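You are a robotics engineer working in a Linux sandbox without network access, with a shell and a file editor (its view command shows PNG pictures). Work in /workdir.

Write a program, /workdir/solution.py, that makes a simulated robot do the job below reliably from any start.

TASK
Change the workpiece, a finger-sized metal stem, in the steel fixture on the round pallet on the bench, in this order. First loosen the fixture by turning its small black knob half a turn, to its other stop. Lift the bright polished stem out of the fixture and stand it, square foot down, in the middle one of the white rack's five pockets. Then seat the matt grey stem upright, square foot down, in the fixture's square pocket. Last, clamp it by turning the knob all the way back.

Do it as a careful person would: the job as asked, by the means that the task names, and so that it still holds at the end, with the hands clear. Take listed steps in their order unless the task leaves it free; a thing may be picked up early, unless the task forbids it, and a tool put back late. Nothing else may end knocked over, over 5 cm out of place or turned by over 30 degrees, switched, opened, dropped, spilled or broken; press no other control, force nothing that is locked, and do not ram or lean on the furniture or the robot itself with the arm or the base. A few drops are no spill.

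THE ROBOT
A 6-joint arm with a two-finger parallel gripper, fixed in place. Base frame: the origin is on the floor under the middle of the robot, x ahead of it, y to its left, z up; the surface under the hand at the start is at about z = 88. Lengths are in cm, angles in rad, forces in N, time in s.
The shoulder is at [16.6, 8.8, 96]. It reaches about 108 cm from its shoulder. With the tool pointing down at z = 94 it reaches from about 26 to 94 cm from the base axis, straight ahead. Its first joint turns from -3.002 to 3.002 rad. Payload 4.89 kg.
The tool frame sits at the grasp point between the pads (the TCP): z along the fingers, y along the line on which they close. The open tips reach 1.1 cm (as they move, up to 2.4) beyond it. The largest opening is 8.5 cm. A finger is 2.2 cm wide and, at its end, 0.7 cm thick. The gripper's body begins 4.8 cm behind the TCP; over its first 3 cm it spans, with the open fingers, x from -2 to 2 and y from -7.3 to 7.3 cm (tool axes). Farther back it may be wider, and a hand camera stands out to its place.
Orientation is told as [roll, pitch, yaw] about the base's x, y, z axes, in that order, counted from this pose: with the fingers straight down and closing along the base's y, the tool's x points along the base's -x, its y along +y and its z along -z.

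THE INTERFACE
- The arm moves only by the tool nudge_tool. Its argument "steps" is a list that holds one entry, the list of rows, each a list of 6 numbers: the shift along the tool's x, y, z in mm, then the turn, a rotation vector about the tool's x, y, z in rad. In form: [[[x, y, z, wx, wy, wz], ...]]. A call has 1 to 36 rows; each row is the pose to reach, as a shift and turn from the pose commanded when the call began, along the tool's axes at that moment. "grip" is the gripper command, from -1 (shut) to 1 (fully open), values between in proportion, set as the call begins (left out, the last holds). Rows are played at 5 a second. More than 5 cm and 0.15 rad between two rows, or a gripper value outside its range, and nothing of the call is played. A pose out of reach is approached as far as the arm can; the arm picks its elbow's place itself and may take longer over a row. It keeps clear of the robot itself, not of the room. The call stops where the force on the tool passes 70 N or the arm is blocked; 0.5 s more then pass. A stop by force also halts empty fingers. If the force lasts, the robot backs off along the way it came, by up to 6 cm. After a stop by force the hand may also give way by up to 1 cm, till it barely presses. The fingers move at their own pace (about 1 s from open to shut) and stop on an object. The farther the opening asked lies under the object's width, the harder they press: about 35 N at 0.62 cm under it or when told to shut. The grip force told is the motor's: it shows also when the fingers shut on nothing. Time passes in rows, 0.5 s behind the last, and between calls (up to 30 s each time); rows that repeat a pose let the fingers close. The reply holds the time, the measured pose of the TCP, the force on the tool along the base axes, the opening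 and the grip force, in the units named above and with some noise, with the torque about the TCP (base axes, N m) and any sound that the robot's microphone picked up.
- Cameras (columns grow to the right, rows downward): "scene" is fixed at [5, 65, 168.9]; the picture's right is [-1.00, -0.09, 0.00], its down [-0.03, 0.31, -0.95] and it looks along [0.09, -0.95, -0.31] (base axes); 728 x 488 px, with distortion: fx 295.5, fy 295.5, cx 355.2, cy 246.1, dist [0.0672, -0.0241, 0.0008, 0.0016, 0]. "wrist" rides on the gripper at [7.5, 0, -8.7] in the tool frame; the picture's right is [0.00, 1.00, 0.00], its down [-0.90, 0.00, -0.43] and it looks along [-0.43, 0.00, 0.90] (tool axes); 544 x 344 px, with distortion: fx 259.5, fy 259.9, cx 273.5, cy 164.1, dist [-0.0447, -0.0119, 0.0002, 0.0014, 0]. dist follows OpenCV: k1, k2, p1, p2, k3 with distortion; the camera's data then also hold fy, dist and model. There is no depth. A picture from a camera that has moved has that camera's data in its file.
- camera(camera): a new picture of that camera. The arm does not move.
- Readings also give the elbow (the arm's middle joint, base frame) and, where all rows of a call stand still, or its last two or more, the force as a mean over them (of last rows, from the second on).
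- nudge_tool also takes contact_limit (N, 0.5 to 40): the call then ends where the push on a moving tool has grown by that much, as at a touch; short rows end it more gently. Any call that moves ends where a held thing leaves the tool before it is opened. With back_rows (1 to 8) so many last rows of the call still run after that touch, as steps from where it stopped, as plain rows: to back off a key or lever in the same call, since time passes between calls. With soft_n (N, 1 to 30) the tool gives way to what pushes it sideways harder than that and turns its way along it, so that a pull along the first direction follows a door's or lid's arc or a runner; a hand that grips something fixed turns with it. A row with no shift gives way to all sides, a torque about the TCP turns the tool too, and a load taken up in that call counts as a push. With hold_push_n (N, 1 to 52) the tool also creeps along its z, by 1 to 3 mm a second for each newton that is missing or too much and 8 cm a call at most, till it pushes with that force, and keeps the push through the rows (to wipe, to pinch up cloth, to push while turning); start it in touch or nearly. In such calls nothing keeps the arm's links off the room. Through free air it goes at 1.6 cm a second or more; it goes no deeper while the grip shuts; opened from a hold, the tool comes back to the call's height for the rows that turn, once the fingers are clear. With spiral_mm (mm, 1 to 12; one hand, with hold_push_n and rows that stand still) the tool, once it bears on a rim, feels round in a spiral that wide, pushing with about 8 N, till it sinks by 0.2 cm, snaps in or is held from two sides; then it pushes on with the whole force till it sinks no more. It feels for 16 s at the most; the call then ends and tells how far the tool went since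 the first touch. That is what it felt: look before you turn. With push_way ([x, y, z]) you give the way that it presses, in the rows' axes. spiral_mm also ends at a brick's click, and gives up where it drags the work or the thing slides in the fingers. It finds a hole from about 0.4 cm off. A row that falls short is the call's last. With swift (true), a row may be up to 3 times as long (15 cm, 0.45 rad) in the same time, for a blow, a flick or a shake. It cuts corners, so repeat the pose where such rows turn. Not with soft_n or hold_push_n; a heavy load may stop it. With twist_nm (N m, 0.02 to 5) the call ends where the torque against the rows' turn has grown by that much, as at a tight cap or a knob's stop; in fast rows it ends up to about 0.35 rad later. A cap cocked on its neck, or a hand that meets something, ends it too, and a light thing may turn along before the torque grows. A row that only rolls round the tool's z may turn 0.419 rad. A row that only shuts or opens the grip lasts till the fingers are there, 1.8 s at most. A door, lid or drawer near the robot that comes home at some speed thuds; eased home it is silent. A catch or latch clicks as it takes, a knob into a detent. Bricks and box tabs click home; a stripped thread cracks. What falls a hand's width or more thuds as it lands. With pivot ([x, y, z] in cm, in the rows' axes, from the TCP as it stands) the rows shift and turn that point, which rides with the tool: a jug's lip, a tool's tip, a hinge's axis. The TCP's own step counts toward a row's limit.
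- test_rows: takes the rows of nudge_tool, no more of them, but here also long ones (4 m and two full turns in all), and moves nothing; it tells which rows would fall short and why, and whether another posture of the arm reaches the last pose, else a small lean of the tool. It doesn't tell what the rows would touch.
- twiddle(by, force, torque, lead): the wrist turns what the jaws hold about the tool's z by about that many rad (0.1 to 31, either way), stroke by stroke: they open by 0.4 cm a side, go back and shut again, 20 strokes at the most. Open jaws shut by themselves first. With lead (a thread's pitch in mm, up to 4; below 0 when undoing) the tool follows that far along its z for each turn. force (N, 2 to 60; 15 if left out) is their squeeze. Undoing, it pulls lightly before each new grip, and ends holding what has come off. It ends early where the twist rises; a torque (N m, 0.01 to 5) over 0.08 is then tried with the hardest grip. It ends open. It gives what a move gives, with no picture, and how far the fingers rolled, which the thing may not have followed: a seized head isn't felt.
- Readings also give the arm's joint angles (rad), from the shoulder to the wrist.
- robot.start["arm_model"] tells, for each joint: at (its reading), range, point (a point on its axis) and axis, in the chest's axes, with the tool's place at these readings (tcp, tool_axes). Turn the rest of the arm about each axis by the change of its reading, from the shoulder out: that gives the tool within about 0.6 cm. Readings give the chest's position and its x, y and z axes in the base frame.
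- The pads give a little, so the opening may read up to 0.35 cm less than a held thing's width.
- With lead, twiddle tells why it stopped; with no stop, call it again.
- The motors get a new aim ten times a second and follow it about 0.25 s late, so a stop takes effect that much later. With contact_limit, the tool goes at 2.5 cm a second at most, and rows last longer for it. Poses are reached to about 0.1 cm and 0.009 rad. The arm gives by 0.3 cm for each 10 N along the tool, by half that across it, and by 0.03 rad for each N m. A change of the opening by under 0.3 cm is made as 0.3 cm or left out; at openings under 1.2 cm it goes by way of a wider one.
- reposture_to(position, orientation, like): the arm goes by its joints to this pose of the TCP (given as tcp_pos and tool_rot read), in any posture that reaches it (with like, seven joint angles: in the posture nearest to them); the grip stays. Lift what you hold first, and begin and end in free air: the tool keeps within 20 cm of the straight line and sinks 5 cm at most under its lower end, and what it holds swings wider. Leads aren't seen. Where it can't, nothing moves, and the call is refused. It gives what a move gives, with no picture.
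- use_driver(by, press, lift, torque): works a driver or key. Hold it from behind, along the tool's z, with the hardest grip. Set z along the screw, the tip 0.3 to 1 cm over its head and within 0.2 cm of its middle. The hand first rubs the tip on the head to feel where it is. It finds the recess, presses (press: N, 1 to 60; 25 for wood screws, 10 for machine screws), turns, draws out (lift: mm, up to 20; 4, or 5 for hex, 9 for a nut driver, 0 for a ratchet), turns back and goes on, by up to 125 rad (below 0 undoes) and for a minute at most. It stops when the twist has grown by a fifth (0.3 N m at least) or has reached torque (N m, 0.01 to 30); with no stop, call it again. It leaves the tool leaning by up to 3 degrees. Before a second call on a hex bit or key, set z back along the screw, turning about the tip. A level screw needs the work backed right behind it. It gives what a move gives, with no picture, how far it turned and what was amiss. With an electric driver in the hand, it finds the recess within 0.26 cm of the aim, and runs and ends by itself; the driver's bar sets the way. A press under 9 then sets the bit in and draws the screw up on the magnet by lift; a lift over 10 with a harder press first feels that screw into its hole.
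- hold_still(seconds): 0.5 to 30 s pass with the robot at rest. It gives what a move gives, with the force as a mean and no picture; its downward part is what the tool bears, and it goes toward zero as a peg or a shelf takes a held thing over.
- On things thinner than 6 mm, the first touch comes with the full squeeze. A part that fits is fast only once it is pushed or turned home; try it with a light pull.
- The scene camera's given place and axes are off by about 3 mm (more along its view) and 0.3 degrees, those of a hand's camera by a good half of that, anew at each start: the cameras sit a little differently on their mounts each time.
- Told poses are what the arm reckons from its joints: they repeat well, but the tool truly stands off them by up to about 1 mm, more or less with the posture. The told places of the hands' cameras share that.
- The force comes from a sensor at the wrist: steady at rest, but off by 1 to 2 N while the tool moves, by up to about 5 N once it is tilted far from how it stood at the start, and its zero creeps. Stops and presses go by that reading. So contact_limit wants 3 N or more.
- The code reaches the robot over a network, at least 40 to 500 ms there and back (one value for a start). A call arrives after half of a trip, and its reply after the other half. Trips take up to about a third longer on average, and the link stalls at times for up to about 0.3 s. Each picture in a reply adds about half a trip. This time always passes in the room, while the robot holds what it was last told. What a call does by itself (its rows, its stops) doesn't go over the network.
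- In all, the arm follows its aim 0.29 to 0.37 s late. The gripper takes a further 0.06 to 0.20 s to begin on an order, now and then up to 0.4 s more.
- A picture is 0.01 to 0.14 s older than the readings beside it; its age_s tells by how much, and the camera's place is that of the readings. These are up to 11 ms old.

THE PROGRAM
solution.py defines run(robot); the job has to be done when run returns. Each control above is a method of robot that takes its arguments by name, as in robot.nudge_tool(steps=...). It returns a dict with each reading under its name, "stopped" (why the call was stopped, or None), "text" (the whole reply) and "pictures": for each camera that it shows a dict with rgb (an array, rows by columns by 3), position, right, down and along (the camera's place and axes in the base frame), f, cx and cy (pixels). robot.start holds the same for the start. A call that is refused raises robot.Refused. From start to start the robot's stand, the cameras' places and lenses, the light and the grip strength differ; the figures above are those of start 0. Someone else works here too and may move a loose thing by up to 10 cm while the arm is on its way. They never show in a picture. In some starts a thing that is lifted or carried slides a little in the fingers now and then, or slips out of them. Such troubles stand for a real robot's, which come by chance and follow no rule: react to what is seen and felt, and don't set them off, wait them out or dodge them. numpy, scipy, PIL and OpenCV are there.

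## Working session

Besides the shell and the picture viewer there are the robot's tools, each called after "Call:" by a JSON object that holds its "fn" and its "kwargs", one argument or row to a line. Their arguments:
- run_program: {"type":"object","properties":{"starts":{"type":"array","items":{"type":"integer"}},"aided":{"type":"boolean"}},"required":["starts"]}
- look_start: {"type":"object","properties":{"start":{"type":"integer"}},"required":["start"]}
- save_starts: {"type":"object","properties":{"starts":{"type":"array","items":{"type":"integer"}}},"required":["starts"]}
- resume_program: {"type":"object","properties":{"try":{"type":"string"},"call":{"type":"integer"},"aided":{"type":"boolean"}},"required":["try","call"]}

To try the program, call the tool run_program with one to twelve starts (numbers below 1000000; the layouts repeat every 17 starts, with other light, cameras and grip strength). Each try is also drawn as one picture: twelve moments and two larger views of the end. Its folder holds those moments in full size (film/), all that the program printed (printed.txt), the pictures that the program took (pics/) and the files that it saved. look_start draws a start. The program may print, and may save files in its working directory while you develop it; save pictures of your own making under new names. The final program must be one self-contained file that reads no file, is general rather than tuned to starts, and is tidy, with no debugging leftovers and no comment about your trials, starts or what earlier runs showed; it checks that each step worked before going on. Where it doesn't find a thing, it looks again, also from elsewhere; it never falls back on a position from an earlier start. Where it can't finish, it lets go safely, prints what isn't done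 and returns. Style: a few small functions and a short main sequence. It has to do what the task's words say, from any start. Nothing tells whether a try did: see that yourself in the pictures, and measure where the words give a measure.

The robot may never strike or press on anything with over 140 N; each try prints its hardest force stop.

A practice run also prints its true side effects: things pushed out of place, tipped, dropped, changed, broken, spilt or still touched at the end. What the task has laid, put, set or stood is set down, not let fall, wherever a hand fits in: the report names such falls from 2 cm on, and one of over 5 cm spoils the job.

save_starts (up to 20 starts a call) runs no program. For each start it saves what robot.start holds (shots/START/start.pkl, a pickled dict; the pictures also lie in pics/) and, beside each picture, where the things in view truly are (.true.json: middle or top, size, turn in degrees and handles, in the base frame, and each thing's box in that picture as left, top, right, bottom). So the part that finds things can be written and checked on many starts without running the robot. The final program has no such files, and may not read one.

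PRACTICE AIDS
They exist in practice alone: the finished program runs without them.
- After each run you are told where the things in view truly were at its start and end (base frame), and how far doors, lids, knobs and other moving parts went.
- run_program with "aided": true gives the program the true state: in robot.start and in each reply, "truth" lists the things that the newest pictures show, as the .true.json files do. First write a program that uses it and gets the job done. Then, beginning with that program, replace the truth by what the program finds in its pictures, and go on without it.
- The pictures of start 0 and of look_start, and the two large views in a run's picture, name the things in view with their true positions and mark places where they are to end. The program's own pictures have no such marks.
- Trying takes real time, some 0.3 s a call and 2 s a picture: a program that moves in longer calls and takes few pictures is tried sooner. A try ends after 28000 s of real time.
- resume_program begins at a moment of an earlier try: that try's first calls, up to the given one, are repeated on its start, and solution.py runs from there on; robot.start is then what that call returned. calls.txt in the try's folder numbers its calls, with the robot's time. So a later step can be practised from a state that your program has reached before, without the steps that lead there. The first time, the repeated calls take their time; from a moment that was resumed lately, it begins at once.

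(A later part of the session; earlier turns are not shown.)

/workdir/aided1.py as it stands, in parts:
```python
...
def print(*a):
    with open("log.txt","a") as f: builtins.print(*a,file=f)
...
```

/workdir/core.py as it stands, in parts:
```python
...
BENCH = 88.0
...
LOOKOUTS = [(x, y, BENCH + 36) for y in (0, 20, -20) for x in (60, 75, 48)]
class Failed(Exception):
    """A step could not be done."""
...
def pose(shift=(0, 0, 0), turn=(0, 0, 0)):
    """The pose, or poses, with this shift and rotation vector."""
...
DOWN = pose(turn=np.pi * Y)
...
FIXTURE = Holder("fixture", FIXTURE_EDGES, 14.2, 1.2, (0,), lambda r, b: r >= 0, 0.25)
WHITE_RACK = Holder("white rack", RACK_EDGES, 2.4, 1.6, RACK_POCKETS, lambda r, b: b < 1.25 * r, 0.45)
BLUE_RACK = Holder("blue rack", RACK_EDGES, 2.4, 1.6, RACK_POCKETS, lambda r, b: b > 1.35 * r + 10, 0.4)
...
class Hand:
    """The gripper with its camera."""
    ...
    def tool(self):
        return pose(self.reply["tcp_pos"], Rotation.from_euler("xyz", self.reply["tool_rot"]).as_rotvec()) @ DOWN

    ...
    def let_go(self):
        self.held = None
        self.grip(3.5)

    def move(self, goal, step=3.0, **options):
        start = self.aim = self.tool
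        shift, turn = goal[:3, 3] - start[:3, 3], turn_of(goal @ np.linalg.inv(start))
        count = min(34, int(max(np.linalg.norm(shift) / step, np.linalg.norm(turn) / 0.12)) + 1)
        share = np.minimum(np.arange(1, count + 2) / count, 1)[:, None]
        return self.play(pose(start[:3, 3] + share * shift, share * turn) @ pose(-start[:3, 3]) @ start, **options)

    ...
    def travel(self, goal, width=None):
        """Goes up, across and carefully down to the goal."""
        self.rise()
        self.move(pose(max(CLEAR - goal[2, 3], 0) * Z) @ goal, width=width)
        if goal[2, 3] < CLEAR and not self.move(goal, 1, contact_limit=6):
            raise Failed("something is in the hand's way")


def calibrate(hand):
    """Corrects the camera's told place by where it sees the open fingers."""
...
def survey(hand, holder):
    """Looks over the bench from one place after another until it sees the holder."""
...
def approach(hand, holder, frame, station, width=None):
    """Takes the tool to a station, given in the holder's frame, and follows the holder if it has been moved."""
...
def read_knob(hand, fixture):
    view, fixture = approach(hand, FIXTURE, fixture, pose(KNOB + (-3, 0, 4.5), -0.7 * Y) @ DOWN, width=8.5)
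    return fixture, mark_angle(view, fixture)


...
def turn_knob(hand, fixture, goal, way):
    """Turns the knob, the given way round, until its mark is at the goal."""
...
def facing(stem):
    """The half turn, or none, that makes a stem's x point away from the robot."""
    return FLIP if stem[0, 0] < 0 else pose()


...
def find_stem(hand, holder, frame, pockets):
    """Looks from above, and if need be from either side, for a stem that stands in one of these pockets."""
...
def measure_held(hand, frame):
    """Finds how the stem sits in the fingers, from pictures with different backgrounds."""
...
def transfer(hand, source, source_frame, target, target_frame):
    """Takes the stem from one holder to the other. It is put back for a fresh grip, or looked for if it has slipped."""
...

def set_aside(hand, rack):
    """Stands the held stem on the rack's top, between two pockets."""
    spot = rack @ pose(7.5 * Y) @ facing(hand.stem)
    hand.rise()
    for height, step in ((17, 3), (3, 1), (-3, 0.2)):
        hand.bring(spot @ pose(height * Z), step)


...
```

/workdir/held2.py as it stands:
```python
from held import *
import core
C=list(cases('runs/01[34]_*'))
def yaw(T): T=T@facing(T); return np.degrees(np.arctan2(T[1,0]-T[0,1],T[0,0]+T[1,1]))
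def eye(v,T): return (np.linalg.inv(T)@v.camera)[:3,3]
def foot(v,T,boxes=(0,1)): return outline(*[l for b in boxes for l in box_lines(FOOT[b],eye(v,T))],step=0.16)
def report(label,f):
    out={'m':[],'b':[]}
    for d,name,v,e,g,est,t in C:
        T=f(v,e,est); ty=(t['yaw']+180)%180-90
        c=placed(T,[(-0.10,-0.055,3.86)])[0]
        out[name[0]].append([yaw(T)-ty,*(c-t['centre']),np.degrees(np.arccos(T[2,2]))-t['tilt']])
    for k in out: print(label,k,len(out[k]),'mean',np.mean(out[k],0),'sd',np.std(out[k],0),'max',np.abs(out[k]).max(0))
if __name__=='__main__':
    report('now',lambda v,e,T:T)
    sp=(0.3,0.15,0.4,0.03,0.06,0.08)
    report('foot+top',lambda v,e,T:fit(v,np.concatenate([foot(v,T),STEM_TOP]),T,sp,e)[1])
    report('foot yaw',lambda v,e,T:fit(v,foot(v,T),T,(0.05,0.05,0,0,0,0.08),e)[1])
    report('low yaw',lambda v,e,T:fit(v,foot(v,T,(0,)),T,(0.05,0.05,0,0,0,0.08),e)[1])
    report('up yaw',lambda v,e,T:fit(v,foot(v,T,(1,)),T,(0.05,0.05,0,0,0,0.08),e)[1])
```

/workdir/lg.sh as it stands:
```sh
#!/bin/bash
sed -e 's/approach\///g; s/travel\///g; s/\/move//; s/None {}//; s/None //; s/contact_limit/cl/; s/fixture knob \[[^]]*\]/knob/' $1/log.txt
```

Call:
{"fn": "run_program", "kwargs": {
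  "starts": [12312,3403]
}}

```text
start 12312: the program ran to its end; ended at 390 s after 185 calls; force stops 0; side effects: none; picture: runs/020_start12312/film.png
truly, at the start (base frame, cm): fixture knob middle [80.7, 1.6, 102.6], turned to -0.0 degrees (shut 0.0, open 180.0); bright stem middle [89.2, 1.7, 104.9], turned 90.0 degrees; finished rack third pocket top [58.5, 0.0, 88.8], turned -90.0 degrees; matt stem middle [68.4, -0.1, 92.6], turned -90.0 degrees; fixture pocket top [89.0, 1.6, 101.0], turned 90.0 degrees
truly, at the end (base frame, cm): fixture knob middle [80.7, 1.6, 102.6], turned to 180.0 degrees (shut 0.0, open 180.0); bright stem middle [62.4, 11.5, 88.8], turned -15.0 degrees; finished rack third pocket top [58.5, 0.0, 88.8], turned -90.0 degrees; matt stem middle [68.5, -0.1, 92.6], turned -91.0 degrees; fixture pocket top [89.0, 1.6, 101.0], turned 90.0 degrees; finished rack middle [58.5, 0.0, 89.2], turned -90.0 degrees; raw rack middle [68.6, 0.0, 89.2], turned -91.0 degrees; gauge pin middle [62.0, 18.0, 91.8], turned -90.0 degrees; fixture pallet middle [85.0, 2.0, 96.6], turned 90.0 degrees; gauge pin middle [62.0, 22.0, 91.8], turned -90.0 degrees; gauge pin middle [62.0, 26.0, 91.8], turned -90.0 degrees; digital scale middle [65.3, -23.0, 88.9], turned -90.0 degrees; pin holder middle [62.0, 24.0, 89.4], turned -90.0 degrees; gauge pin middle [62.0, 30.0, 91.8], turned -90.0 degrees; digital scale tare button middle [56.7, -28.5, 89.9], slid to -0.0 (shut 0.0, open 0.2)
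truly, parts that move: fixture knob turns from 0 (shut) to 180 (open) degrees: -0 at the start, -0 to 180 on the way, 180 at the end; digital scale tare button slides from 0 (shut) to 2 (open) mm: -0 at the start, -0 to -0 on the way, -0 at the end; fixture jaw slides from 0 (shut) to 5 (open) mm: 0.1 at the start, 0.1 to 5.2 on the way, 5.2 at the end; chuck switch turns from 0 (shut) to 90 (open) degrees: 0 at the start, 0 to 0 on the way, 0 at the end; start button slides from 0 (shut) to 4 (open) mm: -0 at the start, -0 to -0 on the way, -0 at the end; right bench drawer slides from 0 (shut) to 360 (open) mm: 0 at the start, 0 to 0 on the way, 0 at the end
Setback: the stem does not go into the white rack.
Stopped, since the stem does not go into the fixture. Not done: stand the bright stem in the white rack; seat the matt stem; clamp the fixture.

start 3403: the program ran to its end; ended at 718 s after 312 calls; force stops 0; side effects: none; picture: runs/020_start3403/film.png
truly, at the start (base frame, cm): fixture knob middle [80.7, 11.6, 102.6], turned to -0.0 degrees (shut 0.0, open 180.0); bright stem middle [89.2, 11.7, 104.9], turned 90.0 degrees; finished rack third pocket top [58.5, 10.0, 88.8], turned -90.0 degrees; matt stem middle [68.4, 9.9, 92.6], turned -90.0 degrees; fixture pocket top [89.0, 11.6, 101.0], turned 90.0 degrees; digital scale tare button middle [56.7, -18.5, 89.9], slid to -0.0 (shut 0.0, open 0.2); ink pad middle [60.5, -31.0, 88.6], turned -92.0 degrees; job card middle [60.0, -44.5, 88.0], turned -87.0 degrees; start button middle [75.0, -27.4, 94.7], slid to -0.0 (shut 0.0, open 0.4); stop button middle [75.0, -34.5, 94.7], slid to -0.0 (shut 0.0, open 0.4); digital scale middle [65.3, -13.0, 88.9], turned -90.0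 degrees
truly, at the end (base frame, cm): fixture knob middle [80.7, 11.6, 102.6], turned to -0.0 degrees (shut 0.0, open 180.0); bright stem middle [58.6, 10.1, 92.6], turned 92.0 degrees; finished rack third pocket top [58.5, 10.0, 88.8], turned -90.0 degrees; matt stem middle [89.0, 11.6, 104.9], turned -90.0 degrees; fixture pocket top [89.0, 11.6, 101.0], turned 90.0 degrees; finished rack middle [58.5, 10.0, 89.2], turned -90.0 degrees; raw rack middle [68.5, 10.0, 89.2], turned -90.0 degrees; digital scale middle [65.3, -13.0, 88.9], turned -90.0 degrees; digital scale tare button middle [56.7, -18.5, 89.9], slid to -0.0 (shut 0.0, open 0.2); fixture pallet middle [85.0, 12.0, 96.6], turned 90.0 degrees; start button middle [75.0, -27.4, 94.7], slid to -0.0 (shut 0.0, open 0.4); gauge pin middle [62.0, 28.0, 91.8], turned -90.0 degrees
truly, parts that move: fixture knob turns from 0 (shut) to 180 (open) degrees: -0 at the start, -0 to 180 on the way, -0 at the end; digital scale tare button slides from 0 (shut) to 2 (open) mm: -0 at the start, -0 to -0 on the way, -0 at the end; start button slides from 0 (shut) to 4 (open) mm: -0 at the start, -0 to -0 on the way, -0 at the end; stop button slides from 0 (shut) to 4 (open) mm: -0 at the start, -0 to -0 on the way, -0 at the end; fixture jaw slides from 0 (shut) to 5 (open) mm: 0.1 at the start, 0.1 to 5.2 on the way, 0.1 at the end; chuck switch turns from 0 (shut) to 90 (open) degrees: 0 at the start, 0 to 0 on the way, 0 at the end; right bench drawer slides from 0 (shut) to 360 (open) mm: 0 at the start, 0 to 0 on the way, 0 at the end
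Setback: the stem does not go into the white rack.
Setback: the stem does not go into the fixture.
Done: the workpiece is changed.
```

```bash
cd /workdir && bash lg.sh runs/020_start12312 | sed -n '/survey\/.*FIT\|LOOK 6/,$p' | sed 's/ M \[[^]]*\]//; s/transfer\///' | cut -c1-215 | awk 'NR<=75'
```

```text
LOOK 6 c 42 turn_knob/read_knob/approach
  FIT turn_knob/read_knob/search [0.37 0.17 0.16] least 0.25 [ 89.05   1.7  102.19   0.     0.     0.08] flip0
  MARK -180.0
c 43 t 97.3 survey/survey/rise 4  -> [77.38, 1.67, 112.96] [-0.005, -0.7, 0.003] err [ 0.03  0.   -0.04] F [-1.2, -0.6, 0.1] w 8.47 0.2 
c 44 t 99.4 survey/survey 7  -> [74.93, -0.07, 124.05] [-0.002, 0.0, 0.003] err [-0.07 -0.07  0.05] F [-0.8, 0.2, -0.8] w 8.47 0.0 
LOOK 7 c 45 survey/survey
  FIT survey/survey/search [0.26 0.26 0.26] least 0.45 
c 46 t 102.8 survey/survey 6  -> [60.08, 0.01, 123.95] [-0.002, -0.002, 0.003] err [ 0.08  0.01 -0.05] F [0.3, 1.1, -0.6] w 8.47 0.0 
LOOK 8 c 47 survey/survey
  FIT survey/survey/search [0.83 0.63 0.28] least 0.45 [58.54  0.02 90.39  0.    0.    0.02] flip0
c 48 t 107.5 pick/find_stem 12 3.5 {} -> [88.99, 1.73, 112.97] [0.003, -0.253, 0.002] err [-0.06  0.03 -0.03] F [-0.9, -0.3, 0.5] w 3.52 0.0 
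c 49 t 108.6 pick/find_stem 2 {'cl': 6} -> [89.13, 1.66, 112.84] [-0.002, -0.265, 0.004] err [ 0.08 -0.04  0.05] F [-0.9, -0.8, 0.1] w 3.52 0.0 
LOOK 9 c 50 pick/find_stem/approach
  FIT pick/find_stem/search [0.43 0.43 0.28] least 0.25 [ 89.02   1.67 102.23   0.     0.     0.07] flip0
  FIT pick/find_stem/standing_stem/standing_stem [0.29 0.17] least 0.26 [ 89.13   1.65 100.97   0.     0.    -1.38] flip1
c 51 t 112.2 pick/find_stem 2 3.5 {} -> [89.0, 3.66, 112.92] [0.007, -0.262, -0.009] err [-0.01 -0.01 -0.08] F [0.0, -0.3, 0.0] w 3.52 0.0 
c 52 t 113.3 pick/find_stem 2 {'cl': 6} -> [89.01, 3.67, 112.92] [-0.003, -0.257, 0.003] err [-0.    0.    0.09] F [0.2, 0.0, -0.2] w 3.52 0.0 
LOOK 10 c 53 pick/find_stem/approach
  FIT pick/find_stem/search [0.38 0.38 0.25] least 0.25 [ 89.03   1.64 102.17   0.     0.     0.  ] flip0
  FIT pick/find_stem/standing_stem/standing_stem [0.34 0.17] least 0.26 [ 89.15   1.62 100.93   0.     0.    -4.73] flip1
c 54 t 117.1 pick/find_stem 3 3.5 {} -> [89.0, -0.31, 112.92] [-0.003, -0.257, 0.003] err [-0.03  0.05 -0.08] F [-1.0, -0.6, 0.2] w 3.52 0.0 
c 55 t 118.3 pick/find_stem 2 {'cl': 6} -> [89.05, -0.39, 112.84] [0.0, -0.265, 0.003] err [ 0.02 -0.03  0.07] F [-0.2, -0.5, 0.0] w 3.52 0.1 
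LOOK 11 c 56 pick/find_stem/approach
  FIT pick/find_stem/search [0.4  0.4  0.24] least 0.25 [ 89.02   1.67 102.2    0.     0.     0.08] flip0
  FIT pick/find_stem/standing_stem/standing_stem [0.32 0.25] least 0.26 [ 89.2    1.68 100.9    0.     0.    -3.43] flip1
c 57 t 123.5 pick 5 {'cl': 4} -> [89.32, 1.83, 109.63] [0.072, -0.257, -0.08] err [ 0.01  0.03 -0.06] F [-0.4, -0.2, -0.1] w 3.52 0.1 
c 58 t 125.6 pick 7 {'cl': 4} -> [89.31, 1.79, 106.75] [0.063, -0.258, -0.078] err [ 0.   -0.01  0.06] F [-0.3, -0.7, -0.2] w 3.52 0.1 
c 59 t 127.6 pick/grip 3 0 {} -> [89.31, 1.79, 106.75] [0.063, -0.258, -0.078] err [ 0.   -0.01  0.06] F [-0.2, -0.9, -0.2] w 1.23 34.9 
c 60 t 130.1 pick 9 {'cl': 10} -> [89.29, 1.78, 109.69] [0.063, -0.258, -0.078] err [-0.02 -0.01 -0.06] F [-0.4, 0.0, -1.1] w 1.23 35.0 
c 61 t 131.5 seat/rise 3  -> [89.23, 1.78, 113.05] [0.063, -0.258, -0.078] err [-0.06  0.    0.05] F [-0.8, 0.1, -0.1] w 1.23 35.0 
c 62 t 134.5 seat 11  -> [62.68, 8.1, 112.94] [0.064, -0.258, -0.021] err [ 0.04 -0.03 -0.06] F [0.4, -1.2, 0.1] w 1.23 35.1 
c 63 t 139.7 seat 12 {'cl': 6} -> [62.69, 8.15, 102.24] [0.065, -0.258, -0.012] err [0.05 0.02 0.01] F [-0.9, 0.0, -1.0] w 1.23 34.5 
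LOOK 12 c 64 seat/approach
  FIT seat/search [0.69 0.57 0.53] least 0.45 [58.53  0.03 90.34  0.    0.    0.11] flip0
c 65 t 143.3 seat/rise 7  -> [62.64, 8.14, 113.0] [0.065, -0.258, -0.012] err [-0.05 -0.01  0.  ] F [0.5, 0.1, -1.9] w 1.23 34.9 
c 66 t 144.9 seat 4  -> [58.57, 0.13, 113.0] [0.065, -0.26, -0.021] err [-0.06 -0.01  0.  ] F [-0.5, 0.6, -1.0] w 1.23 35.0 
c 67 t 150.2 seat 12 {'cl': 6} -> [58.65, 0.13, 102.18] [0.059, -0.262, -0.012] err [ 0.02 -0.01 -0.  ] F [-1.0, -0.4, -0.5] w 1.23 35.0 
LOOK 13 c 68 seat/approach
  FIT seat/search [0.87 0.87 0.65] least 0.45 [58.49  0.03 90.38  0.    0.    0.08] flip0
c 69 t 154.3 seat/measure_held/bring 5 {'cl': 3.5} -> [56.16, 2.68, 100.74] [0.065, -0.25, -0.015] err [0.07 0.04 0.01] F [-1.0, 0.2, 0.1] w 1.23 34.6 
LOOK 14 c 70 seat/measure_held
c 71 t 157.5 seat/measure_held/bring 7 {'cl': 3.5} -> [56.88, -2.38, 100.71] [0.063, -0.256, -0.021] err [-0.02 -0.02 -0.02] F [-0.7, 0.5, -0.7] w 1.23 35.3 
LOOK 15 c 72 seat/measure_held
c 73 t 159.7 seat/measure_held/bring 4 {'cl': 3.5} -> [57.63, 0.15, 100.76] [0.065, -0.265, -0.016] err [-0.06  0.01  0.03] F [0.0, -0.4, -0.8] w 1.23 34.7 
LOOK 16 c 74 seat/measure_held
  FIT seat/measure_held [0.43 0.43 0.43] least 0.25 [57.6  -0.04 95.13 -1.01 -6.13  3.19] flip1
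c 75 t 164.6 seat/rise 8  -> [57.64, 0.14, 113.0] [0.065, -0.265, -0.016] err [ 0.01 -0.01  0.  ] F [-0.6, -0.3, -0.8] w 1.23 35.1 
c 76 t 165.8 seat 2  -> [58.6, 0.16, 112.92] [0.061, -0.256, -0.016] err [ 0.01  0.01 -0.08] F [0.0, -0.1, -0.6] w 1.23 34.3 
c 77 t 171.0 seat 12 {'cl': 6} -> [58.57, 0.12, 102.29] [0.061, -0.256, -0.016] err [-0.02 -0.03  0.06] F [-0.8, -0.8, -0.3] w 1.23 34.8 
LOOK 17 c 78 seat/approach
  FIT seat/search [0.86 0.86 0.64] least 0.45 [58.5   0.03 90.37  0.    0.    0.07] flip0
c 79 t 175.1 seat/measure_held/bring 5 {'cl': 3.5} -> [56.13, 2.7, 100.69] [0.061, -0.256, -0.016] err [ 0.03  0.06 -0.03] F [-0.1, 0.4, 0.0] w 1.23 34.9 
LOOK 18 c 80 seat/measure_held
c 81 t 178.4 seat/measure_held/bring 7 {'cl': 3.5} -> [56.92, -2.34, 100.76] [0.065, -0.266, -0.016] err [0.01 0.02 0.04] F [0.2, 1.0, 0.0] w 1.23 34.6 
LOOK 19 c 82 seat/measure_held
c 83 t 180.6 seat/measure_held/bring 4 {'cl': 3.5} -> [57.74, 0.11, 100.72] [0.059, -0.257, -0.015] err [ 0.04 -0.04 -0.  ] F [-1.0, -0.2, -0.6] w 1.23 34.5 
LOOK 20 c 84 seat/measure_held
  FIT seat/measure_held [0.44 0.44 0.44] least 0.25 [57.68 -0.08 95.06 -1.22 -5.48  3.2 ] flip1
c 85 t 185.2 seat/rise 8  -> [57.72, 0.09, 112.95] [0.059, -0.257, -0.015] err [-0.02 -0.02 -0.05] F [-0.8, -0.4, -0.6] w 1.23 34.6 
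c 86 t 186.3 seat 2  -> [58.63, 0.1, 113.01] [0.068, -0.253, -0.017] err [ 0.03 -0.05  0.01] F [-0.5, 0.5, -1.1] w 1.23 34.8 
c 87 t 191.6 seat 12 {'cl': 6} -> [58.65, 0.23, 102.24] [0.066, -0.26, -0.023] err [0.05 0.08 0.02] F [-0.3, -0.3, -0.5] w 1.23 34.6 
LOOK 21 c 88 seat/approach
  FIT seat/search [0.86 0.86 0.64] least 0.45 [58.49  0.05 90.38  0.    0.    0.1 ] flip0
c 89 t 195.6 seat/measure_held/bring 5 {'cl': 3.5} -> [56.06, 2.56, 100.69] [0.058, -0.262, -0.012] err [-0.03 -0.1  -0.04] F [-0.8, -0.6, -0.7] w 1.23 34.7 
LOOK 22 c 90 seat/measure_held
c 91 t 198.8 seat/measure_held/bring 6 {'cl': 3.5} -> [56.93, -2.29, 100.72] [0.066, -0.258, -0.023] err [ 0.03  0.05 -0.01] F [-1.4, 0.9, 0.0] w 1.23 34.8 
LOOK 23 c 92 seat/measure_held
c 93 t 201.0 seat/measure_held/bring 4 {'cl': 3.5} -> [57.63, 0.13, 100.71] [0.066, -0.258, -0.014] err [-0.07 -0.03 -0.02] F [-0.3, 0.1, -0.4] w 1.23 34.5 
LOOK 24 c 94 seat/measure_held
  FIT seat/measure_held [0.44 0.44 0.44] least 0.25 [57.59 -0.05 95.06 -0.86 -5.66  3.29] flip1
c 95 t 205.7 seat/rise 8  -> [57.73, 0.18, 113.05] [0.063, -0.251, -0.014] err [0.1  0.05 0.05] F [-1.4, -0.9, -1.1] w 1.23 34.6 
c 96 t 206.9 seat 2  -> [58.57, 0.19, 112.94] [0.066, -0.26, -0.014] err [-0.03  0.03 -0.06] F [-0.8, 0.3, -1.1] w 1.23 34.4 
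c 97 t 212.2 seat 12 {'cl': 6} -> [58.68, 0.08, 102.28] [0.058, -0.263, -0.012] err [ 0.08 -0.08  0.05] F [-1.2, 0.7, -0.4] w 1.23 34.2 
LOOK 25 c 98 seat/approach
  FIT seat/search [0.87 0.87 0.24] least 0.45 [58.48  0.05 90.37  0.    0.    0.11] flip0
```

```bash
cd /workdir && bash lg.sh runs/020_start12312 | sed 's/ M \[[^]]*\]//; s/transfer\///' | cut -c1-215 | tail -16; grep "FIT.*standing" runs/020_start*/log.txt | sed 's/.*standing_stem//' | cut -c1-110
```

```text
LOOK 56 c 172 seat/approach
  FIT seat/search [0.43 0.43 0.21] least 0.25 [ 89.06   1.67 102.14   0.     0.     0.02] flip0
c 173 t 350.2 seat/measure_held/bring 5 {'cl': 3.5} -> [86.73, 4.3, 112.52] [0.059, -0.26, -0.019] err [0.07 0.01 0.03] F [-0.4, 0.3, 0.1] w 1.23 34.6 
LOOK 57 c 174 seat/measure_held
c 175 t 353.4 seat/measure_held/bring 7 {'cl': 3.5} -> [87.45, -0.71, 112.47] [0.059, -0.26, -0.019] err [-0.02  0.   -0.02] F [-0.5, -0.1, -0.2] w 1.23 34.7 
LOOK 58 c 176 seat/measure_held
c 177 t 355.6 seat/measure_held/bring 4 {'cl': 3.5} -> [88.28, 1.75, 112.46] [0.068, -0.257, -0.021] err [ 0.01 -0.04 -0.03] F [-1.1, -0.3, 0.5] w 1.23 34.3 
LOOK 59 c 178 seat/measure_held
  FIT seat/measure_held [0.33 0.33 0.33] least 0.25 [ 88.23   1.6  106.76  -0.81  -6.74   0.83] flip1
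c 179 t 360.7 set_aside/rise 2  -> [88.28, 1.75, 113.0] [0.068, -0.257, -0.021] err [0. 0. 0.] F [-0.5, -0.1, -0.3] w 1.23 35.0 
c 180 t 373.0 set_aside/bring 11 {'cl': 3.5} -> [63.17, 15.55, 112.99] [0.075, -0.141, -0.031] err [-0.09 -0.03 -0.05] F [-0.1, -0.2, -0.3] w 1.23 34.2 
c 181 t 379.6 set_aside/bring 15 {'cl': 3.5} -> [63.29, 15.56, 99.08] [0.08, -0.138, -0.038] err [ 0.03 -0.02  0.04] F [-1.6, 0.3, -0.3] w 1.23 35.1 
c 182 t 383.6 set_aside/bring 32 {'cl': 3.5} -> [63.29, 15.58, 96.4] [0.082, -0.138, -0.038] err [ 0.03 -0.    3.36] F [-1.3, 0.3, 0.5] w 1.23 34.3 stopped in row 17: the force on the tool changed by as much as was 
c 183 t 385.3 let_go/grip 3 3.5 {} -> [63.28, 15.58, 96.4] [0.082, -0.138, -0.038] err [-0.01  0.    0.  ] F [-1.6, 0.1, 0.3] w 3.52 0.0 
c 184 t 388.1 rise 10  -> [63.16, 15.6, 112.98] [0.082, -0.138, -0.038] err [-0.12  0.02 -0.02] F [-0.6, 0.3, -0.9] w 3.52 0.0 
c 185 t 390.4 move 8  -> [60.03, -0.01, 123.96] [0.003, -0.002, -0.002] err [ 0.03 -0.01 -0.04] F [-0.7, 1.4, -0.3] w 3.52 0.1 
 [0.29 0.17] least 0.26 [ 89.13   1.65 100.97   0.     0.    -1.38] flip1
 [0.34 0.17] least 0.26 [ 89.15   1.62 100.93   0.     0.    -4.73] flip1
 [0.32 0.25] least 0.26 [ 89.2    1.68 100.9    0.     0.    -3.43] flip1
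 [0.31 0.17] least 0.26 [ 89.17  11.55 101.     0.     0.    -0.92] flip1
 [0.32 0.17] least 0.26 [ 89.19  11.55 100.98   0.     0.    -3.37] flip1
 [0.3  0.25] least 0.26 [ 89.24  11.6  100.96   0.     0.    -4.16] flip1
 [0.3  0.16] least 0.26 [ 89.14  11.52 101.     0.     0.    -2.75] flip1
 [0.31 0.16] least 0.26 [ 89.13  11.52 101.03   0.     0.    -1.48] flip1
 [0.41 0.24] least 0.26 [58.49 10.   88.88  0.    0.    1.23] flip1
 [0.45 0.25] least 0.26 [68.48  9.93 88.88  0.    0.   -2.26] flip0
 [0.44 0.24] least 0.26 [68.44  9.94 88.86  0.    0.   -2.4 ] flip0
 [0.42 0.23] least 0.26 [68.46  9.93 88.86  0.    0.   -2.16] flip0
 [0.4  0.18] least 0.26 [ 89.    11.6  101.1    0.     0.    -4.24] flip0
 [0.41 0.17] least 0.26 [ 89.16  11.59 101.04   0.     0.    -3.77] flip0
```

```bash
cd /workdir && bash lg.sh runs/020_start12312 | sed -n '/LOOK 33/,/LOOK 44/p' | sed 's/ M \[[^]]*\]//; s/transfer\///' | grep -v "^LOOK" | cut -c1-200; cat ov.py | head -30
```

```text
  FIT seat/search [0.41 0.41 0.21] least 0.25 [ 89.06   1.64 102.18   0.     0.    -0.  ] flip0
c 118 t 255.5 seat/measure_held/bring 5 {'cl': 3.5} -> [86.72, 4.22, 112.59] [0.056, -0.26, -0.014] err [ 0.05 -0.04  0.06] F [-1.4, -1.0, -0.3] w 1.23 34.5 
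c 120 t 258.7 seat/measure_held/bring 7 {'cl': 3.5} -> [87.44, -0.68, 112.53] [0.066, -0.257, -0.016] err [-0.03  0.06  0.  ] F [-1.3, 0.9, -1.3] w 1.23 34.6 
c 122 t 260.9 seat/measure_held/bring 4 {'cl': 3.5} -> [88.3, 1.7, 112.47] [0.066, -0.257, -0.016] err [ 0.03 -0.06 -0.06] F [-0.8, 0.5, -0.8] w 1.23 34.6 
  FIT seat/measure_held [0.33 0.33 0.33] least 0.25 [ 88.25   1.53 106.78  -0.91  -5.14   4.26] flip1
c 124 t 266.4 seat/insert/insert/bring 9 {'cl': 3.5} -> [89.64, 1.69, 108.92] [0.073, -0.171, -0.092] err [ 0.01 -0.01  0.08] F [-0.8, 0.1, -1.0] w 1.23 34.7 
  FIT seat/insert/insert [0.42] least 0.25 [ 89.01   1.65 102.19   0.     0.     0.01] flip0
  STILL True 0.02 foot [ 89.09   1.61 103.25  -0.26  -0.23   0.01]
c 126 t 268.2 seat/insert/insert/bring 4 {'cl': 3.5} -> [89.61, 1.81, 108.35] [0.082, -0.168, -0.103] err [ 0.03  0.1  -0.01] F [-0.6, -0.3, -0.6] w 1.23 34.7 
c 127 t 270.5 seat/insert/insert/bring 23 {'cl': 3.5} -> [89.6, 1.77, 107.83] [0.08, -0.167, -0.094] err [0.02 0.06 1.67] F [-1.2, -0.2, -1.2] w 1.23 35.1 stopped in row 8: the force on the tool chang
  STILL True 0.01 foot [ 89.04   1.73 102.17   0.16  -0.04  -0.04]
c 129 t 272.5 seat/insert/insert 5  -> [89.57, 1.79, 109.07] [0.082, -0.168, -0.094] err [-0.03  0.02  0.01] F [-0.6, 0.7, -1.1] w 1.23 34.6 
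c 130 t 273.6 seat/insert/insert/bring 2 {'cl': 3.5} -> [89.61, 1.7, 108.85] [0.07, -0.164, -0.092] err [-0.04 -0.01  0.02] F [-0.3, 0.3, -0.6] w 1.23 35.1 
  FIT seat/insert/insert [0.42] least 0.25 [ 89.02   1.65 102.19   0.     0.    -0.03] flip0
  STILL True 0.05 foot [ 89.01   1.6  103.22  -0.39   0.18  -0.02]
c 132 t 275.5 seat/insert/insert/bring 4 {'cl': 3.5} -> [89.64, 1.7, 108.3] [0.082, -0.168, -0.094] err [-0.02 -0.01 -0.02] F [-1.4, -0.4, -0.6] w 1.23 34.7 
c 133 t 277.8 seat/insert/insert/bring 23 {'cl': 3.5} -> [89.65, 1.68, 107.8] [0.082, -0.168, -0.094] err [-0.01 -0.03  1.68] F [-1.4, -0.4, -0.2] w 1.23 34.6 stopped in row 8: the force on the tool c
  STILL True 0.02 foot [ 89.07   1.65 102.16   0.27  -0.11  -0.02]
c 135 t 279.7 seat/insert/insert 5  -> [89.65, 1.69, 109.04] [0.082, -0.168, -0.094] err [0.   0.01 0.02] F [-1.3, 0.8, -1.9] w 1.23 34.7 
c 136 t 280.9 seat/insert/insert/bring 2 {'cl': 3.5} -> [89.7, 1.61, 108.83] [0.073, -0.164, -0.093] err [ 0.03 -0.02  0.03] F [-0.8, 0.6, -0.6] w 1.23 34.6 
  FIT seat/insert/insert [0.42] least 0.25 [ 89.03   1.67 102.19   0.     0.     0.  ] flip0
  STILL True 0.06 foot [ 89.08   1.53 103.22  -0.22   0.17  -0.05]
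c 138 t 282.8 seat/insert/insert/bring 4 {'cl': 3.5} -> [89.68, 1.69, 108.29] [0.073, -0.164, -0.093] err [ 0.    0.04 -0.01] F [-1.3, 0.6, 0.0] w 1.23 34.6 
c 139 t 285.6 seat/insert/insert/bring 23 {'cl': 3.5} -> [89.68, 1.66, 107.41] [0.077, -0.171, -0.092] err [0.   0.01 1.31] F [-0.9, 0.2, -0.9] w 1.23 35.1 stopped in row 11: the force on the tool cha
  STILL True 0.02 foot [ 89.1    1.6  101.8   -0.03  -0.25   0.05]
c 141 t 287.6 seat/insert/insert 5  -> [89.7, 1.67, 109.04] [0.077, -0.173, -0.092] err [0.02 0.01 0.04] F [-1.3, 0.4, -1.5] w 1.23 34.3 
c 142 t 289.0 seat/insert/insert/bring 3 {'cl': 3.5} -> [89.93, 1.72, 108.42] [0.082, -0.16, -0.094] err [ 0.   -0.08  0.01] F [-0.9, 0.3, -0.2] w 1.23 34.5 
  FIT seat/insert/insert [0.43] least 0.25 [ 89.03   1.68 102.23   0.     0.    -0.04] flip0
  STILL False 0.22 foot [ 89.05   1.7  103.21   0.31   0.35  -0.02]
c 144 t 290.9 seat/rise 4  -> [89.93, 1.79, 112.96] [0.082, -0.16, -0.094] err [ 0.    0.07 -0.04] F [-0.6, 0.3, -0.5] w 1.23 34.5 
c 145 t 292.2 seat 3  -> [89.16, 1.73, 114.02] [0.06, -0.262, -0.019] err [-0.01 -0.03 -0.01] F [-1.2, 0.1, -1.5] w 1.23 34.5 
from dev import *
import sys
d=sys.argv[1]; fs=sorted(glob.glob(d+'/v*.pkl')); D=[rd(f) for f in fs]; ims=[]
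for i in range(2,len(D)-1):
    if all('measure_held' in D[j]['who'] for j in (i-2,i-1,i)) and 'measure_held' not in D[i+1]['who']:
        vs=[View(D[j]['pictures']['wrist'],D[j]['mount']) for j in (i-2,i-1,i)]; v=vs[-1]; e=np.mean([x.edges for x in vs],0)
        T=toolof(D[i])@D[i+1]['held']; box=(215,100,335,330)
        ims.append(draw(v,[(T,stem_edges(v,T,3))],box=box,S=(360,690),label=str(i+1),edges=e)); ims.append(draw(v,[],box=box,S=(360,690)))
sheet(ims[:int(sys.argv[2])],4)
```

```bash
cd /workdir && python - <<'EOF'
s=open('core.py').read()
a=s.index('def set_aside'); 
s=s[:a]+'''def set_aside(hand):
    """Stands the held stem on the white rack's top, between two pockets, or failing that on what is below it."""
    with suppress(Failed):
        hand.travel(survey(hand, WHITE_RACK) @ pose((0, 2.5, 4)) @ facing(hand.stem) @ np.linalg.inv(hand.held))
    with suppress(Failed):
        hand.move(pose((BENCH - hand.tool[2, 3]) * Z) @ hand.tool, 0.3, contact_limit=3.5)


def run(robot):
    hand = Hand(robot)
    to_do = ["loosen the fixture", "stand the bright stem in the white rack", "seat the matt stem", "clamp the fixture"]
    try:
        calibrate(hand)
        fixture, clamped = read_knob(hand, survey(hand, FIXTURE))
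        fixture = turn_knob(hand, fixture, clamped + np.pi, way=1)
        to_do.pop(0)
        transfer(hand, FIXTURE, fixture, WHITE_RACK, survey(hand, WHITE_RACK))
        to_do.pop(0)
        fixture = transfer(hand, BLUE_RACK, survey(hand, BLUE_RACK), FIXTURE, fixture)
        to_do.pop(0)
        fixture = turn_knob(hand, fixture, clamped, way=-1)
        find_stem(hand, FIXTURE, fixture, [0])
        print("Done: the workpiece is changed.")
    except (Failed, robot.Refused) as trouble:
        print(f"Stopped, since {trouble}. Not done: {'; '.join(to_do)}.")
        if hand.held is not None:
            set_aside(hand)
        hand.let_go()
    hand.travel(pose(LOOKOUTS[0]) @ DOWN)
'''
open('core.py','w').write(s)
EOF
cat > injectB.py <<'EOF'

# ======== fault injection B: no insertion ever works ========
def seat(hand, holder, frame):
    _, frame = approach(hand, holder, frame, pose(6 * Z) @ facing(hand.stem) @ np.linalg.inv(hand.held))
    measure_held(hand, frame)
    raise Failed(f"the stem does not go into the {holder.name}")
EOF
python -c "import core" && cat core.py debug.py injectB.py > solution.py
```

```text
(no output)
```

Call:
{"fn": "run_program", "kwargs": {
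  "starts": [12312,3403,25]
}}

```text
start 12312: the program ran to its end; ended at 210 s after 88 calls; force stops 0; side effects: none; picture: runs/021_start12312/film.png
truly, at the start (base frame, cm): fixture knob middle [80.7, 1.6, 102.6], turned to -0.0 degrees (shut 0.0, open 180.0); bright stem middle [89.2, 1.7, 104.9], turned 90.0 degrees; finished rack third pocket top [58.5, 0.0, 88.8], turned -90.0 degrees; matt stem middle [68.4, -0.1, 92.6], turned -90.0 degrees; fixture pocket top [89.0, 1.6, 101.0], turned 90.0 degrees
truly, at the end (base frame, cm): fixture knob middle [80.7, 1.6, 102.6], turned to 180.0 degrees (shut 0.0, open 180.0); bright stem middle [58.9, 2.6, 94.2], turned 88.0 degrees; finished rack third pocket top [58.5, 0.0, 88.8], turned -90.0 degrees; matt stem middle [68.4, -0.1, 92.6], turned -90.0 degrees; fixture pocket top [89.0, 1.6, 101.0], turned 90.0 degrees; finished rack middle [58.5, 0.0, 89.2], turned -90.0 degrees; raw rack middle [68.5, 0.0, 89.2], turned -90.0 degrees; gauge pin middle [62.0, 18.0, 91.8], turned -90.0 degrees; fixture pallet middle [85.0, 2.0, 96.6], turned 90.0 degrees; gauge pin middle [62.0, 22.0, 91.8], turned -90.0 degrees; gauge pin middle [62.0, 26.0, 91.8], turned -90.0 degrees; digital scale middle [65.3, -23.0, 88.9], turned -90.0 degrees; pin holder middle [62.0, 24.0, 89.4], turned -90.0 degrees; gauge pin middle [62.0, 30.0, 91.8], turned -90.0 degrees; digital scale tare button middle [56.7, -28.5, 89.9], slid to -0.0 (shut 0.0, open 0.2)
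truly, parts that move: fixture knob turns from 0 (shut) to 180 (open) degrees: -0 at the start, -0 to 180 on the way, 180 at the end; digital scale tare button slides from 0 (shut) to 2 (open) mm: -0 at the start, -0 to -0 on the way, -0 at the end; fixture jaw slides from 0 (shut) to 5 (open) mm: 0.1 at the start, 0.1 to 5.2 on the way, 5.2 at the end; right bench drawer slides from 0 (shut) to 360 (open) mm: 0 at the start, 0 to 0 on the way, 0 at the end; chuck switch turns from 0 (shut) to 90 (open) degrees: 0 at the start, 0 to 0 on the way, 0 at the end; start button slides from 0 (shut) to 4 (open) mm: -0 at the start, -0 to -0 on the way, -0 at the end; hatch switch turns from 0 (shut) to 90 (open) degrees: 0 at the start, 0 to 0 on the way, 0 at the end; stop button slides from 0 (shut) to 4 (open) mm: -0 at the start, -0 to -0 on the way, -0 at the end
Setback: the stem does not go into the white rack.
Stopped, since the stem does not go into the fixture. Not done: stand the bright stem in the white rack; seat the matt stem; clamp the fixture.

start 3403: the program ran to its end; ended at 214 s after 88 calls; force stops 0; side effects: none; picture: runs/021_start3403/film.png
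truly, at the start (base frame, cm): fixture knob middle [80.7, 11.6, 102.6], turned to -0.0 degrees (shut 0.0, open 180.0); bright stem middle [89.2, 11.7, 104.9], turned 90.0 degrees; finished rack third pocket top [58.5, 10.0, 88.8], turned -90.0 degrees; matt stem middle [68.4, 9.9, 92.6], turned -90.0 degrees; fixture pocket top [89.0, 11.6, 101.0], turned 90.0 degrees; digital scale tare button middle [56.7, -18.5, 89.9], slid to -0.0 (shut 0.0, open 0.2); ink pad middle [60.5, -31.0, 88.6], turned -92.0 degrees; job card middle [60.0, -44.5, 88.0], turned -87.0 degrees; start button middle [75.0, -27.4, 94.7], slid to -0.0 (shut 0.0, open 0.4); stop button middle [75.0, -34.5, 94.7], slid to -0.0 (shut 0.0, open 0.4); digital scale middle [65.3, -13.0, 88.9], turned -90.0 degrees
truly, at the end (base frame, cm): fixture knob middle [80.7, 11.6, 102.6], turned to 180.0 degrees (shut 0.0, open 180.0); bright stem middle [58.5, 12.5, 94.2], turned 92.0 degrees; finished rack third pocket top [58.5, 10.0, 88.8], turned -90.0 degrees; matt stem middle [68.4, 9.9, 92.6], turned -90.0 degrees; fixture pocket top [89.0, 11.6, 101.0], turned 90.0 degrees; finished rack middle [58.5, 10.0, 89.2], turned -90.0 degrees; raw rack middle [68.5, 10.0, 89.2], turned -90.0 degrees; digital scale middle [65.3, -13.0, 88.9], turned -90.0 degrees; digital scale tare button middle [56.7, -18.5, 89.9], slid to -0.0 (shut 0.0, open 0.2); fixture pallet middle [85.0, 12.0, 96.6], turned 90.0 degrees; gauge pin middle [62.0, 28.0, 91.8], turned -90.0 degrees; start button middle [75.0, -27.4, 94.7], slid to -0.0 (shut 0.0, open 0.4)
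truly, parts that move: fixture knob turns from 0 (shut) to 180 (open) degrees: -0 at the start, -0 to 180 on the way, 180 at the end; digital scale tare button slides from 0 (shut) to 2 (open) mm: -0 at the start, -0 to -0 on the way, -0 at the end; start button slides from 0 (shut) to 4 (open) mm: -0 at the start, -0 to -0 on the way, -0 at the end; stop button slides from 0 (shut) to 4 (open) mm: -0 at the start, -0 to -0 on the way, -0 at the end; fixture jaw slides from 0 (shut) to 5 (open) mm: 0.1 at the start, 0.1 to 5.2 on the way, 5.2 at the end; chuck switch turns from 0 (shut) to 90 (open) degrees: 0 at the start, 0 to 0 on the way, 0 at the end; right bench drawer slides from 0 (shut) to 360 (open) mm: 0 at the start, 0 to 0 on the way, 0 at the end
Setback: the stem does not go into the white rack.
Stopped, since the stem does not go into the fixture. Not done: stand the bright stem in the white rack; seat the matt stem; clamp the fixture.

start 25: the program ran to its end; ended at 205 s after 88 calls; force stops 0; side effects: none; picture: runs/021_start25/film.png
truly, at the start (base frame, cm): fixture knob middle [80.7, 6.6, 102.6], turned to -0.0 degrees (shut 0.0, open 180.0); bright stem middle [89.2, 6.7, 104.9], turned 90.0 degrees; finished rack third pocket top [58.5, 5.0, 88.8], turned -90.0 degrees; matt stem middle [68.4, 4.9, 92.6], turned -90.0 degrees; fixture pocket top [89.0, 6.6, 101.0], turned 90.0 degrees
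truly, at the end (base frame, cm): fixture knob middle [80.7, 6.6, 102.6], turned to 180.0 degrees (shut 0.0, open 180.0); bright stem middle [56.6, 8.4, 91.2], turned 106.0 degrees; finished rack third pocket top [58.5, 5.0, 88.8], turned -90.0 degrees; matt stem middle [68.4, 4.9, 92.6], turned -90.0 degrees; fixture pocket top [89.0, 6.6, 101.0], turned 90.0 degrees; finished rack middle [58.5, 5.0, 89.2], turned -90.0 degrees; raw rack middle [68.5, 5.0, 89.2], turned -90.0 degrees; fixture pallet middle [85.0, 7.0, 96.6], turned 90.0 degrees; digital scale middle [65.3, -18.0, 88.9], turned -90.0 degrees; gauge pin middle [62.0, 23.0, 91.8], turned -90.0 degrees; digital scale tare button middle [56.7, -23.5, 89.9], slid to -0.0 (shut 0.0, open 0.2); gauge pin middle [62.0, 27.0, 91.8], turned -90.0 degrees; gauge pin middle [62.0, 31.0, 91.8], turned -90.0 degrees
truly, parts that move: fixture knob turns from 0 (shut) to 180 (open) degrees: -0 at the start, -0 to 180 on the way, 180 at the end; digital scale tare button slides from 0 (shut) to 2 (open) mm: -0 at the start, -0 to -0 on the way, -0 at the end; fixture jaw slides from 0 (shut) to 5 (open) mm: 0.1 at the start, 0.1 to 5.2 on the way, 5.2 at the end; start button slides from 0 (shut) to 4 (open) mm: -0 at the start, -0 to -0 on the way, -0 at the end; right bench drawer slides from 0 (shut) to 360 (open) mm: 0 at the start, 0 to 0 on the way, 0 at the end; chuck switch turns from 0 (shut) to 90 (open) degrees: 0 at the start, 0 to 0 on the way, 0 at the end
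Setback: the stem does not go into the white rack.
Stopped, since the stem does not go into the fixture. Not done: stand the bright stem in the white rack; seat the matt stem; clamp the fixture.
```

```bash
cd /workdir && for s in 25 12312; do bash lg.sh runs/021_start$s | sed 's/ M \[[^]]*\]//; s/transfer\///' | grep -E "FIT.*measure_held|set_aside|let_go" | grep -v LOOK | cut -c1-190; done
```

```text
  FIT seat/measure_held [0.34 0.34 0.34] least 0.25 [56.93  4.88 95.1  -1.79 13.26  3.02] flip1
  FIT seat/measure_held [0.35 0.35 0.35] least 0.25 [ 87.96   6.63 106.77   0.06   9.11  -0.  ] flip1
c 76 t 173.8 set_aside/survey/rise 2  -> [87.47, 6.67, 112.93] [0.115, -0.497, -0.093] err [-0.03 -0.03 -0.07] F [0.9, 1.0, 0.3] w 1.25 27.0 
c 77 t 175.9 set_aside/survey 7  -> [74.99, -0.07, 124.06] [-0.002, 0.003, -0.004] err [-0.01 -0.07  0.06] F [0.4, 0.2, -0.7] w 1.25 26.9 
  FIT set_aside/survey/search [0.3 0.3 0.3] least 0.45 
c 79 t 180.2 set_aside/survey 8  -> [74.93, 20.03, 124.11] [0.002, 0.0, 0.005] err [-0.07  0.03  0.11] F [-0.1, -0.3, -0.3] w 1.25 27.0 
  FIT set_aside/survey/search [0.27 0.27 0.27] least 0.45 
c 81 t 184.7 set_aside/survey 10  -> [60.01, -0.01, 123.91] [0.0, 0.001, -0.004] err [ 0.01 -0.01 -0.09] F [0.1, 0.7, -0.8] w 1.25 27.2 
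  FIT set_aside/survey/search [0.82 0.62 0.6 ] least 0.45 [58.44  4.87 90.46  0.    0.   -0.13] flip0
c 83 t 188.8 set_aside 7  -> [57.11, 7.49, 113.07] [0.131, -0.656, -0.101] err [0.01 0.04 0.07] F [1.2, 1.5, 1.2] w 1.25 27.1 
c 84 t 195.1 set_aside 15 {'cl': 6} -> [57.08, 7.41, 99.97] [0.131, -0.656, -0.101] err [-0.02 -0.04  0.01] F [1.5, 1.5, 1.3] w 1.25 26.4 
c 85 t 198.4 set_aside 35 {'cl': 3.5} -> [57.11, 7.42, 96.16] [0.131, -0.658, -0.101] err [0.03 0.01 8.16] F [1.2, 1.2, 2.8] w 1.25 26.6 stopped in row 13: the force on the tool changed by a
c 86 t 200.1 let_go/grip 3 3.5 {} -> [57.11, 7.42, 96.16] [0.131, -0.658, -0.101] err [0. 0. 0.] F [0.9, 1.2, 1.8] w 3.52 0.1 
  FIT seat/measure_held [0.44 0.44 0.44] least 0.25 [57.6   0.16 94.95  0.2  -0.39  1.8 ] flip1
  FIT seat/measure_held [0.32 0.32 0.32] least 0.25 [ 88.12   1.72 106.65   0.09   0.23   1.14] flip1
c 74 t 172.9 set_aside/survey/rise 2  -> [88.31, 1.79, 112.93] [0.077, -0.248, -0.049] err [ 0.03 -0.01 -0.07] F [-0.1, 0.2, -1.3] w 1.23 35.3 
c 75 t 175.0 set_aside/survey 7  -> [74.99, -0.06, 124.0] [0.004, 0.0, -0.002] err [-0.01 -0.06  0.  ] F [-0.3, 1.1, -0.7] w 1.23 34.8 
  FIT set_aside/survey/search [0.27 0.27 0.27] least 0.45 
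c 77 t 179.5 set_aside/survey 8  -> [74.92, 20.04, 123.91] [0.0, 0.0, -0.002] err [-0.08  0.04 -0.09] F [-0.3, 0.1, -1.2] w 1.23 34.9 
  FIT set_aside/survey/search [0.25 0.25 0.25] least 0.45 
c 79 t 185.7 set_aside/survey 15  -> [75.13, -19.97, 124.14] [-0.007, 0.004, 0.005] err [0.13 0.03 0.14] F [-1.0, 1.1, -0.6] w 1.23 34.3 
  FIT set_aside/survey/search [0.25 0.25 0.24] least 0.45 
c 81 t 190.1 set_aside/survey 10  -> [60.12, 0.04, 124.03] [0.005, -0.005, -0.004] err [0.12 0.04 0.03] F [-0.1, 0.4, -0.4] w 1.23 34.7 
  FIT set_aside/survey/search [0.83 0.64 0.62] least 0.45 [58.53  0.04 90.41  0.    0.    0.11] flip0
c 83 t 194.3 set_aside 5  -> [58.6, 2.56, 112.98] [0.073, -0.251, -0.065] err [-0.06 -0.08 -0.02] F [-0.5, -0.6, 0.0] w 1.23 34.8 
c 84 t 200.4 set_aside 14 {'cl': 6} -> [58.7, 2.64, 100.26] [0.073, -0.249, -0.065] err [0.04 0.   0.04] F [-0.2, 0.4, -0.2] w 1.23 34.6 
c 85 t 203.7 set_aside 35 {'cl': 3.5} -> [58.72, 2.68, 96.17] [0.073, -0.251, -0.065] err [0.02 0.04 8.17] F [-0.3, 0.0, 0.8] w 1.23 34.2 stopped in row 14: the force on the tool changed by 
c 86 t 205.5 let_go/grip 3 3.5 {} -> [58.72, 2.68, 96.17] [0.073, -0.251, -0.065] err [0. 0. 0.] F [-0.5, 0.0, -0.1] w 3.52 0.1 
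```

```bash
cd /workdir && cat dev.py; cat held5.py; ls runs | sed 's/_start.*//' | sort | uniq -c; du -sh runs
```

```text
from core import *
import pickle,glob,os
np.set_printoptions(precision=2,suppress=True,linewidth=170)
def rd(f): return pickle.load(open(f,'rb'))
def toolof(d): return pose(d['tcp_pos'],Rotation.from_euler('xyz',d['tool_rot']).as_rotvec())@DOWN
def truth(d): return {t['name']:t for t in d.get('truth',[])}
def vec(T): return np.r_[T[:3,3],np.degrees(turn_of(T@facing(T)))]
def V(f): d=rd(f); return View(d['pictures']['wrist'],d['mount'])
MOUNT=pickle.load(open('tmp/mounts.pkl','rb'))
def vw(s,n): return View(rd(f'runs/008_start{s}/{n}.pkl')['pictures']['wrist'],MOUNT[s])
def y0of(s): return truth(rd(f'runs/008_start{s}/o.pkl'))['raw rack']['centre'][1]
def each(v,T,m,edges=None): return np.array([v.support(T[None],m[i:i+1],edges)[0] for i in range(len(m))])
def draw(v,items,box=None,k=4,label='',S=None,edges=None):
    if box is None:
        uv=np.concatenate([np.concatenate(v.pixels(T,m.reshape(-1,3))).T for T,m in items]); box=(*np.maximum(uv.min(0)-12,0).astype(int),*np.minimum(uv.max(0)+12,[544,344]).astype(int))
    x0,y0,x1,y1=box
    if S: k=min(S[0]/(x1-x0),S[1]/(y1-y0))
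    im=cv2.resize(v.rgb[y0:y1,x0:x1,::-1].clip(0,255).astype('uint8'),None,fx=k,fy=k,interpolation=cv2.INTER_CUBIC)
    for T,m in items:
        u,w=v.pixels(T,m.mean(1)); s=each(v,T,m,edges)
        for a,b,c in zip(u[0],w[0],s): cv2.circle(im,(int(((a-x0+.5)*k-.5)*8),int(((b-y0+.5)*k-.5)*8)),10,(0,255,0) if c>0.4 else (0,0,255),-1,cv2.LINE_AA,3)
    if S: im=cv2.copyMakeBorder(im,0,max(0,S[1]-im.shape[0]),0,max(0,S[0]-im.shape[1]),0)[:S[1],:S[0]]
    cv2.putText(im,label,(4,14),0,0.5,(0,255,255),1); return im
def sheet(ims,cols,out='tmp/a.png'):
    ims=list(ims)
    while len(ims)%cols: ims.append(ims[0]*0)
    cv2.imwrite(out,np.vstack([np.hstack(ims[i:i+cols]) for i in range(0,len(ims),cols)]))
from held2 import *
import sys
sp=(0.3,0.15,0.5,0.03,0.08,0.1)
F0=FOOT.copy()
for hx,hy,y0,y1,ux,z2 in eval(sys.argv[1]):
    FOOT[:]=[[(-hx,-hy,0),(hx,hy,0.45)],[(-ux,y0,0.45),(ux,y1,z2)]]
    sc=[]
    def f(v,e,T):
        s,T=fit(v,stem_edges(v,T,3),T,sp,e); sc.append(s); return T
    report(f'{hx,hy,y0,y1,ux,z2}',f); print('   score',np.mean(sc).round(3))
      1 002
      1 003
      1 004
      1 005
      4 006
      3 007
     12 008
      1 009
      2 010
      1 011
      1 012
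      8 013
     12 014
      6 015
     12 016
      1 017
      6 018
     12 019
      2 020
      3 021
2.4G	runs
```

```bash
cd /workdir && python ov.py runs/021_start25 4 && python -c "
from PIL import Image; print(Image.open('tmp/a.png').size)"
```

```text
(1440, 690)
```

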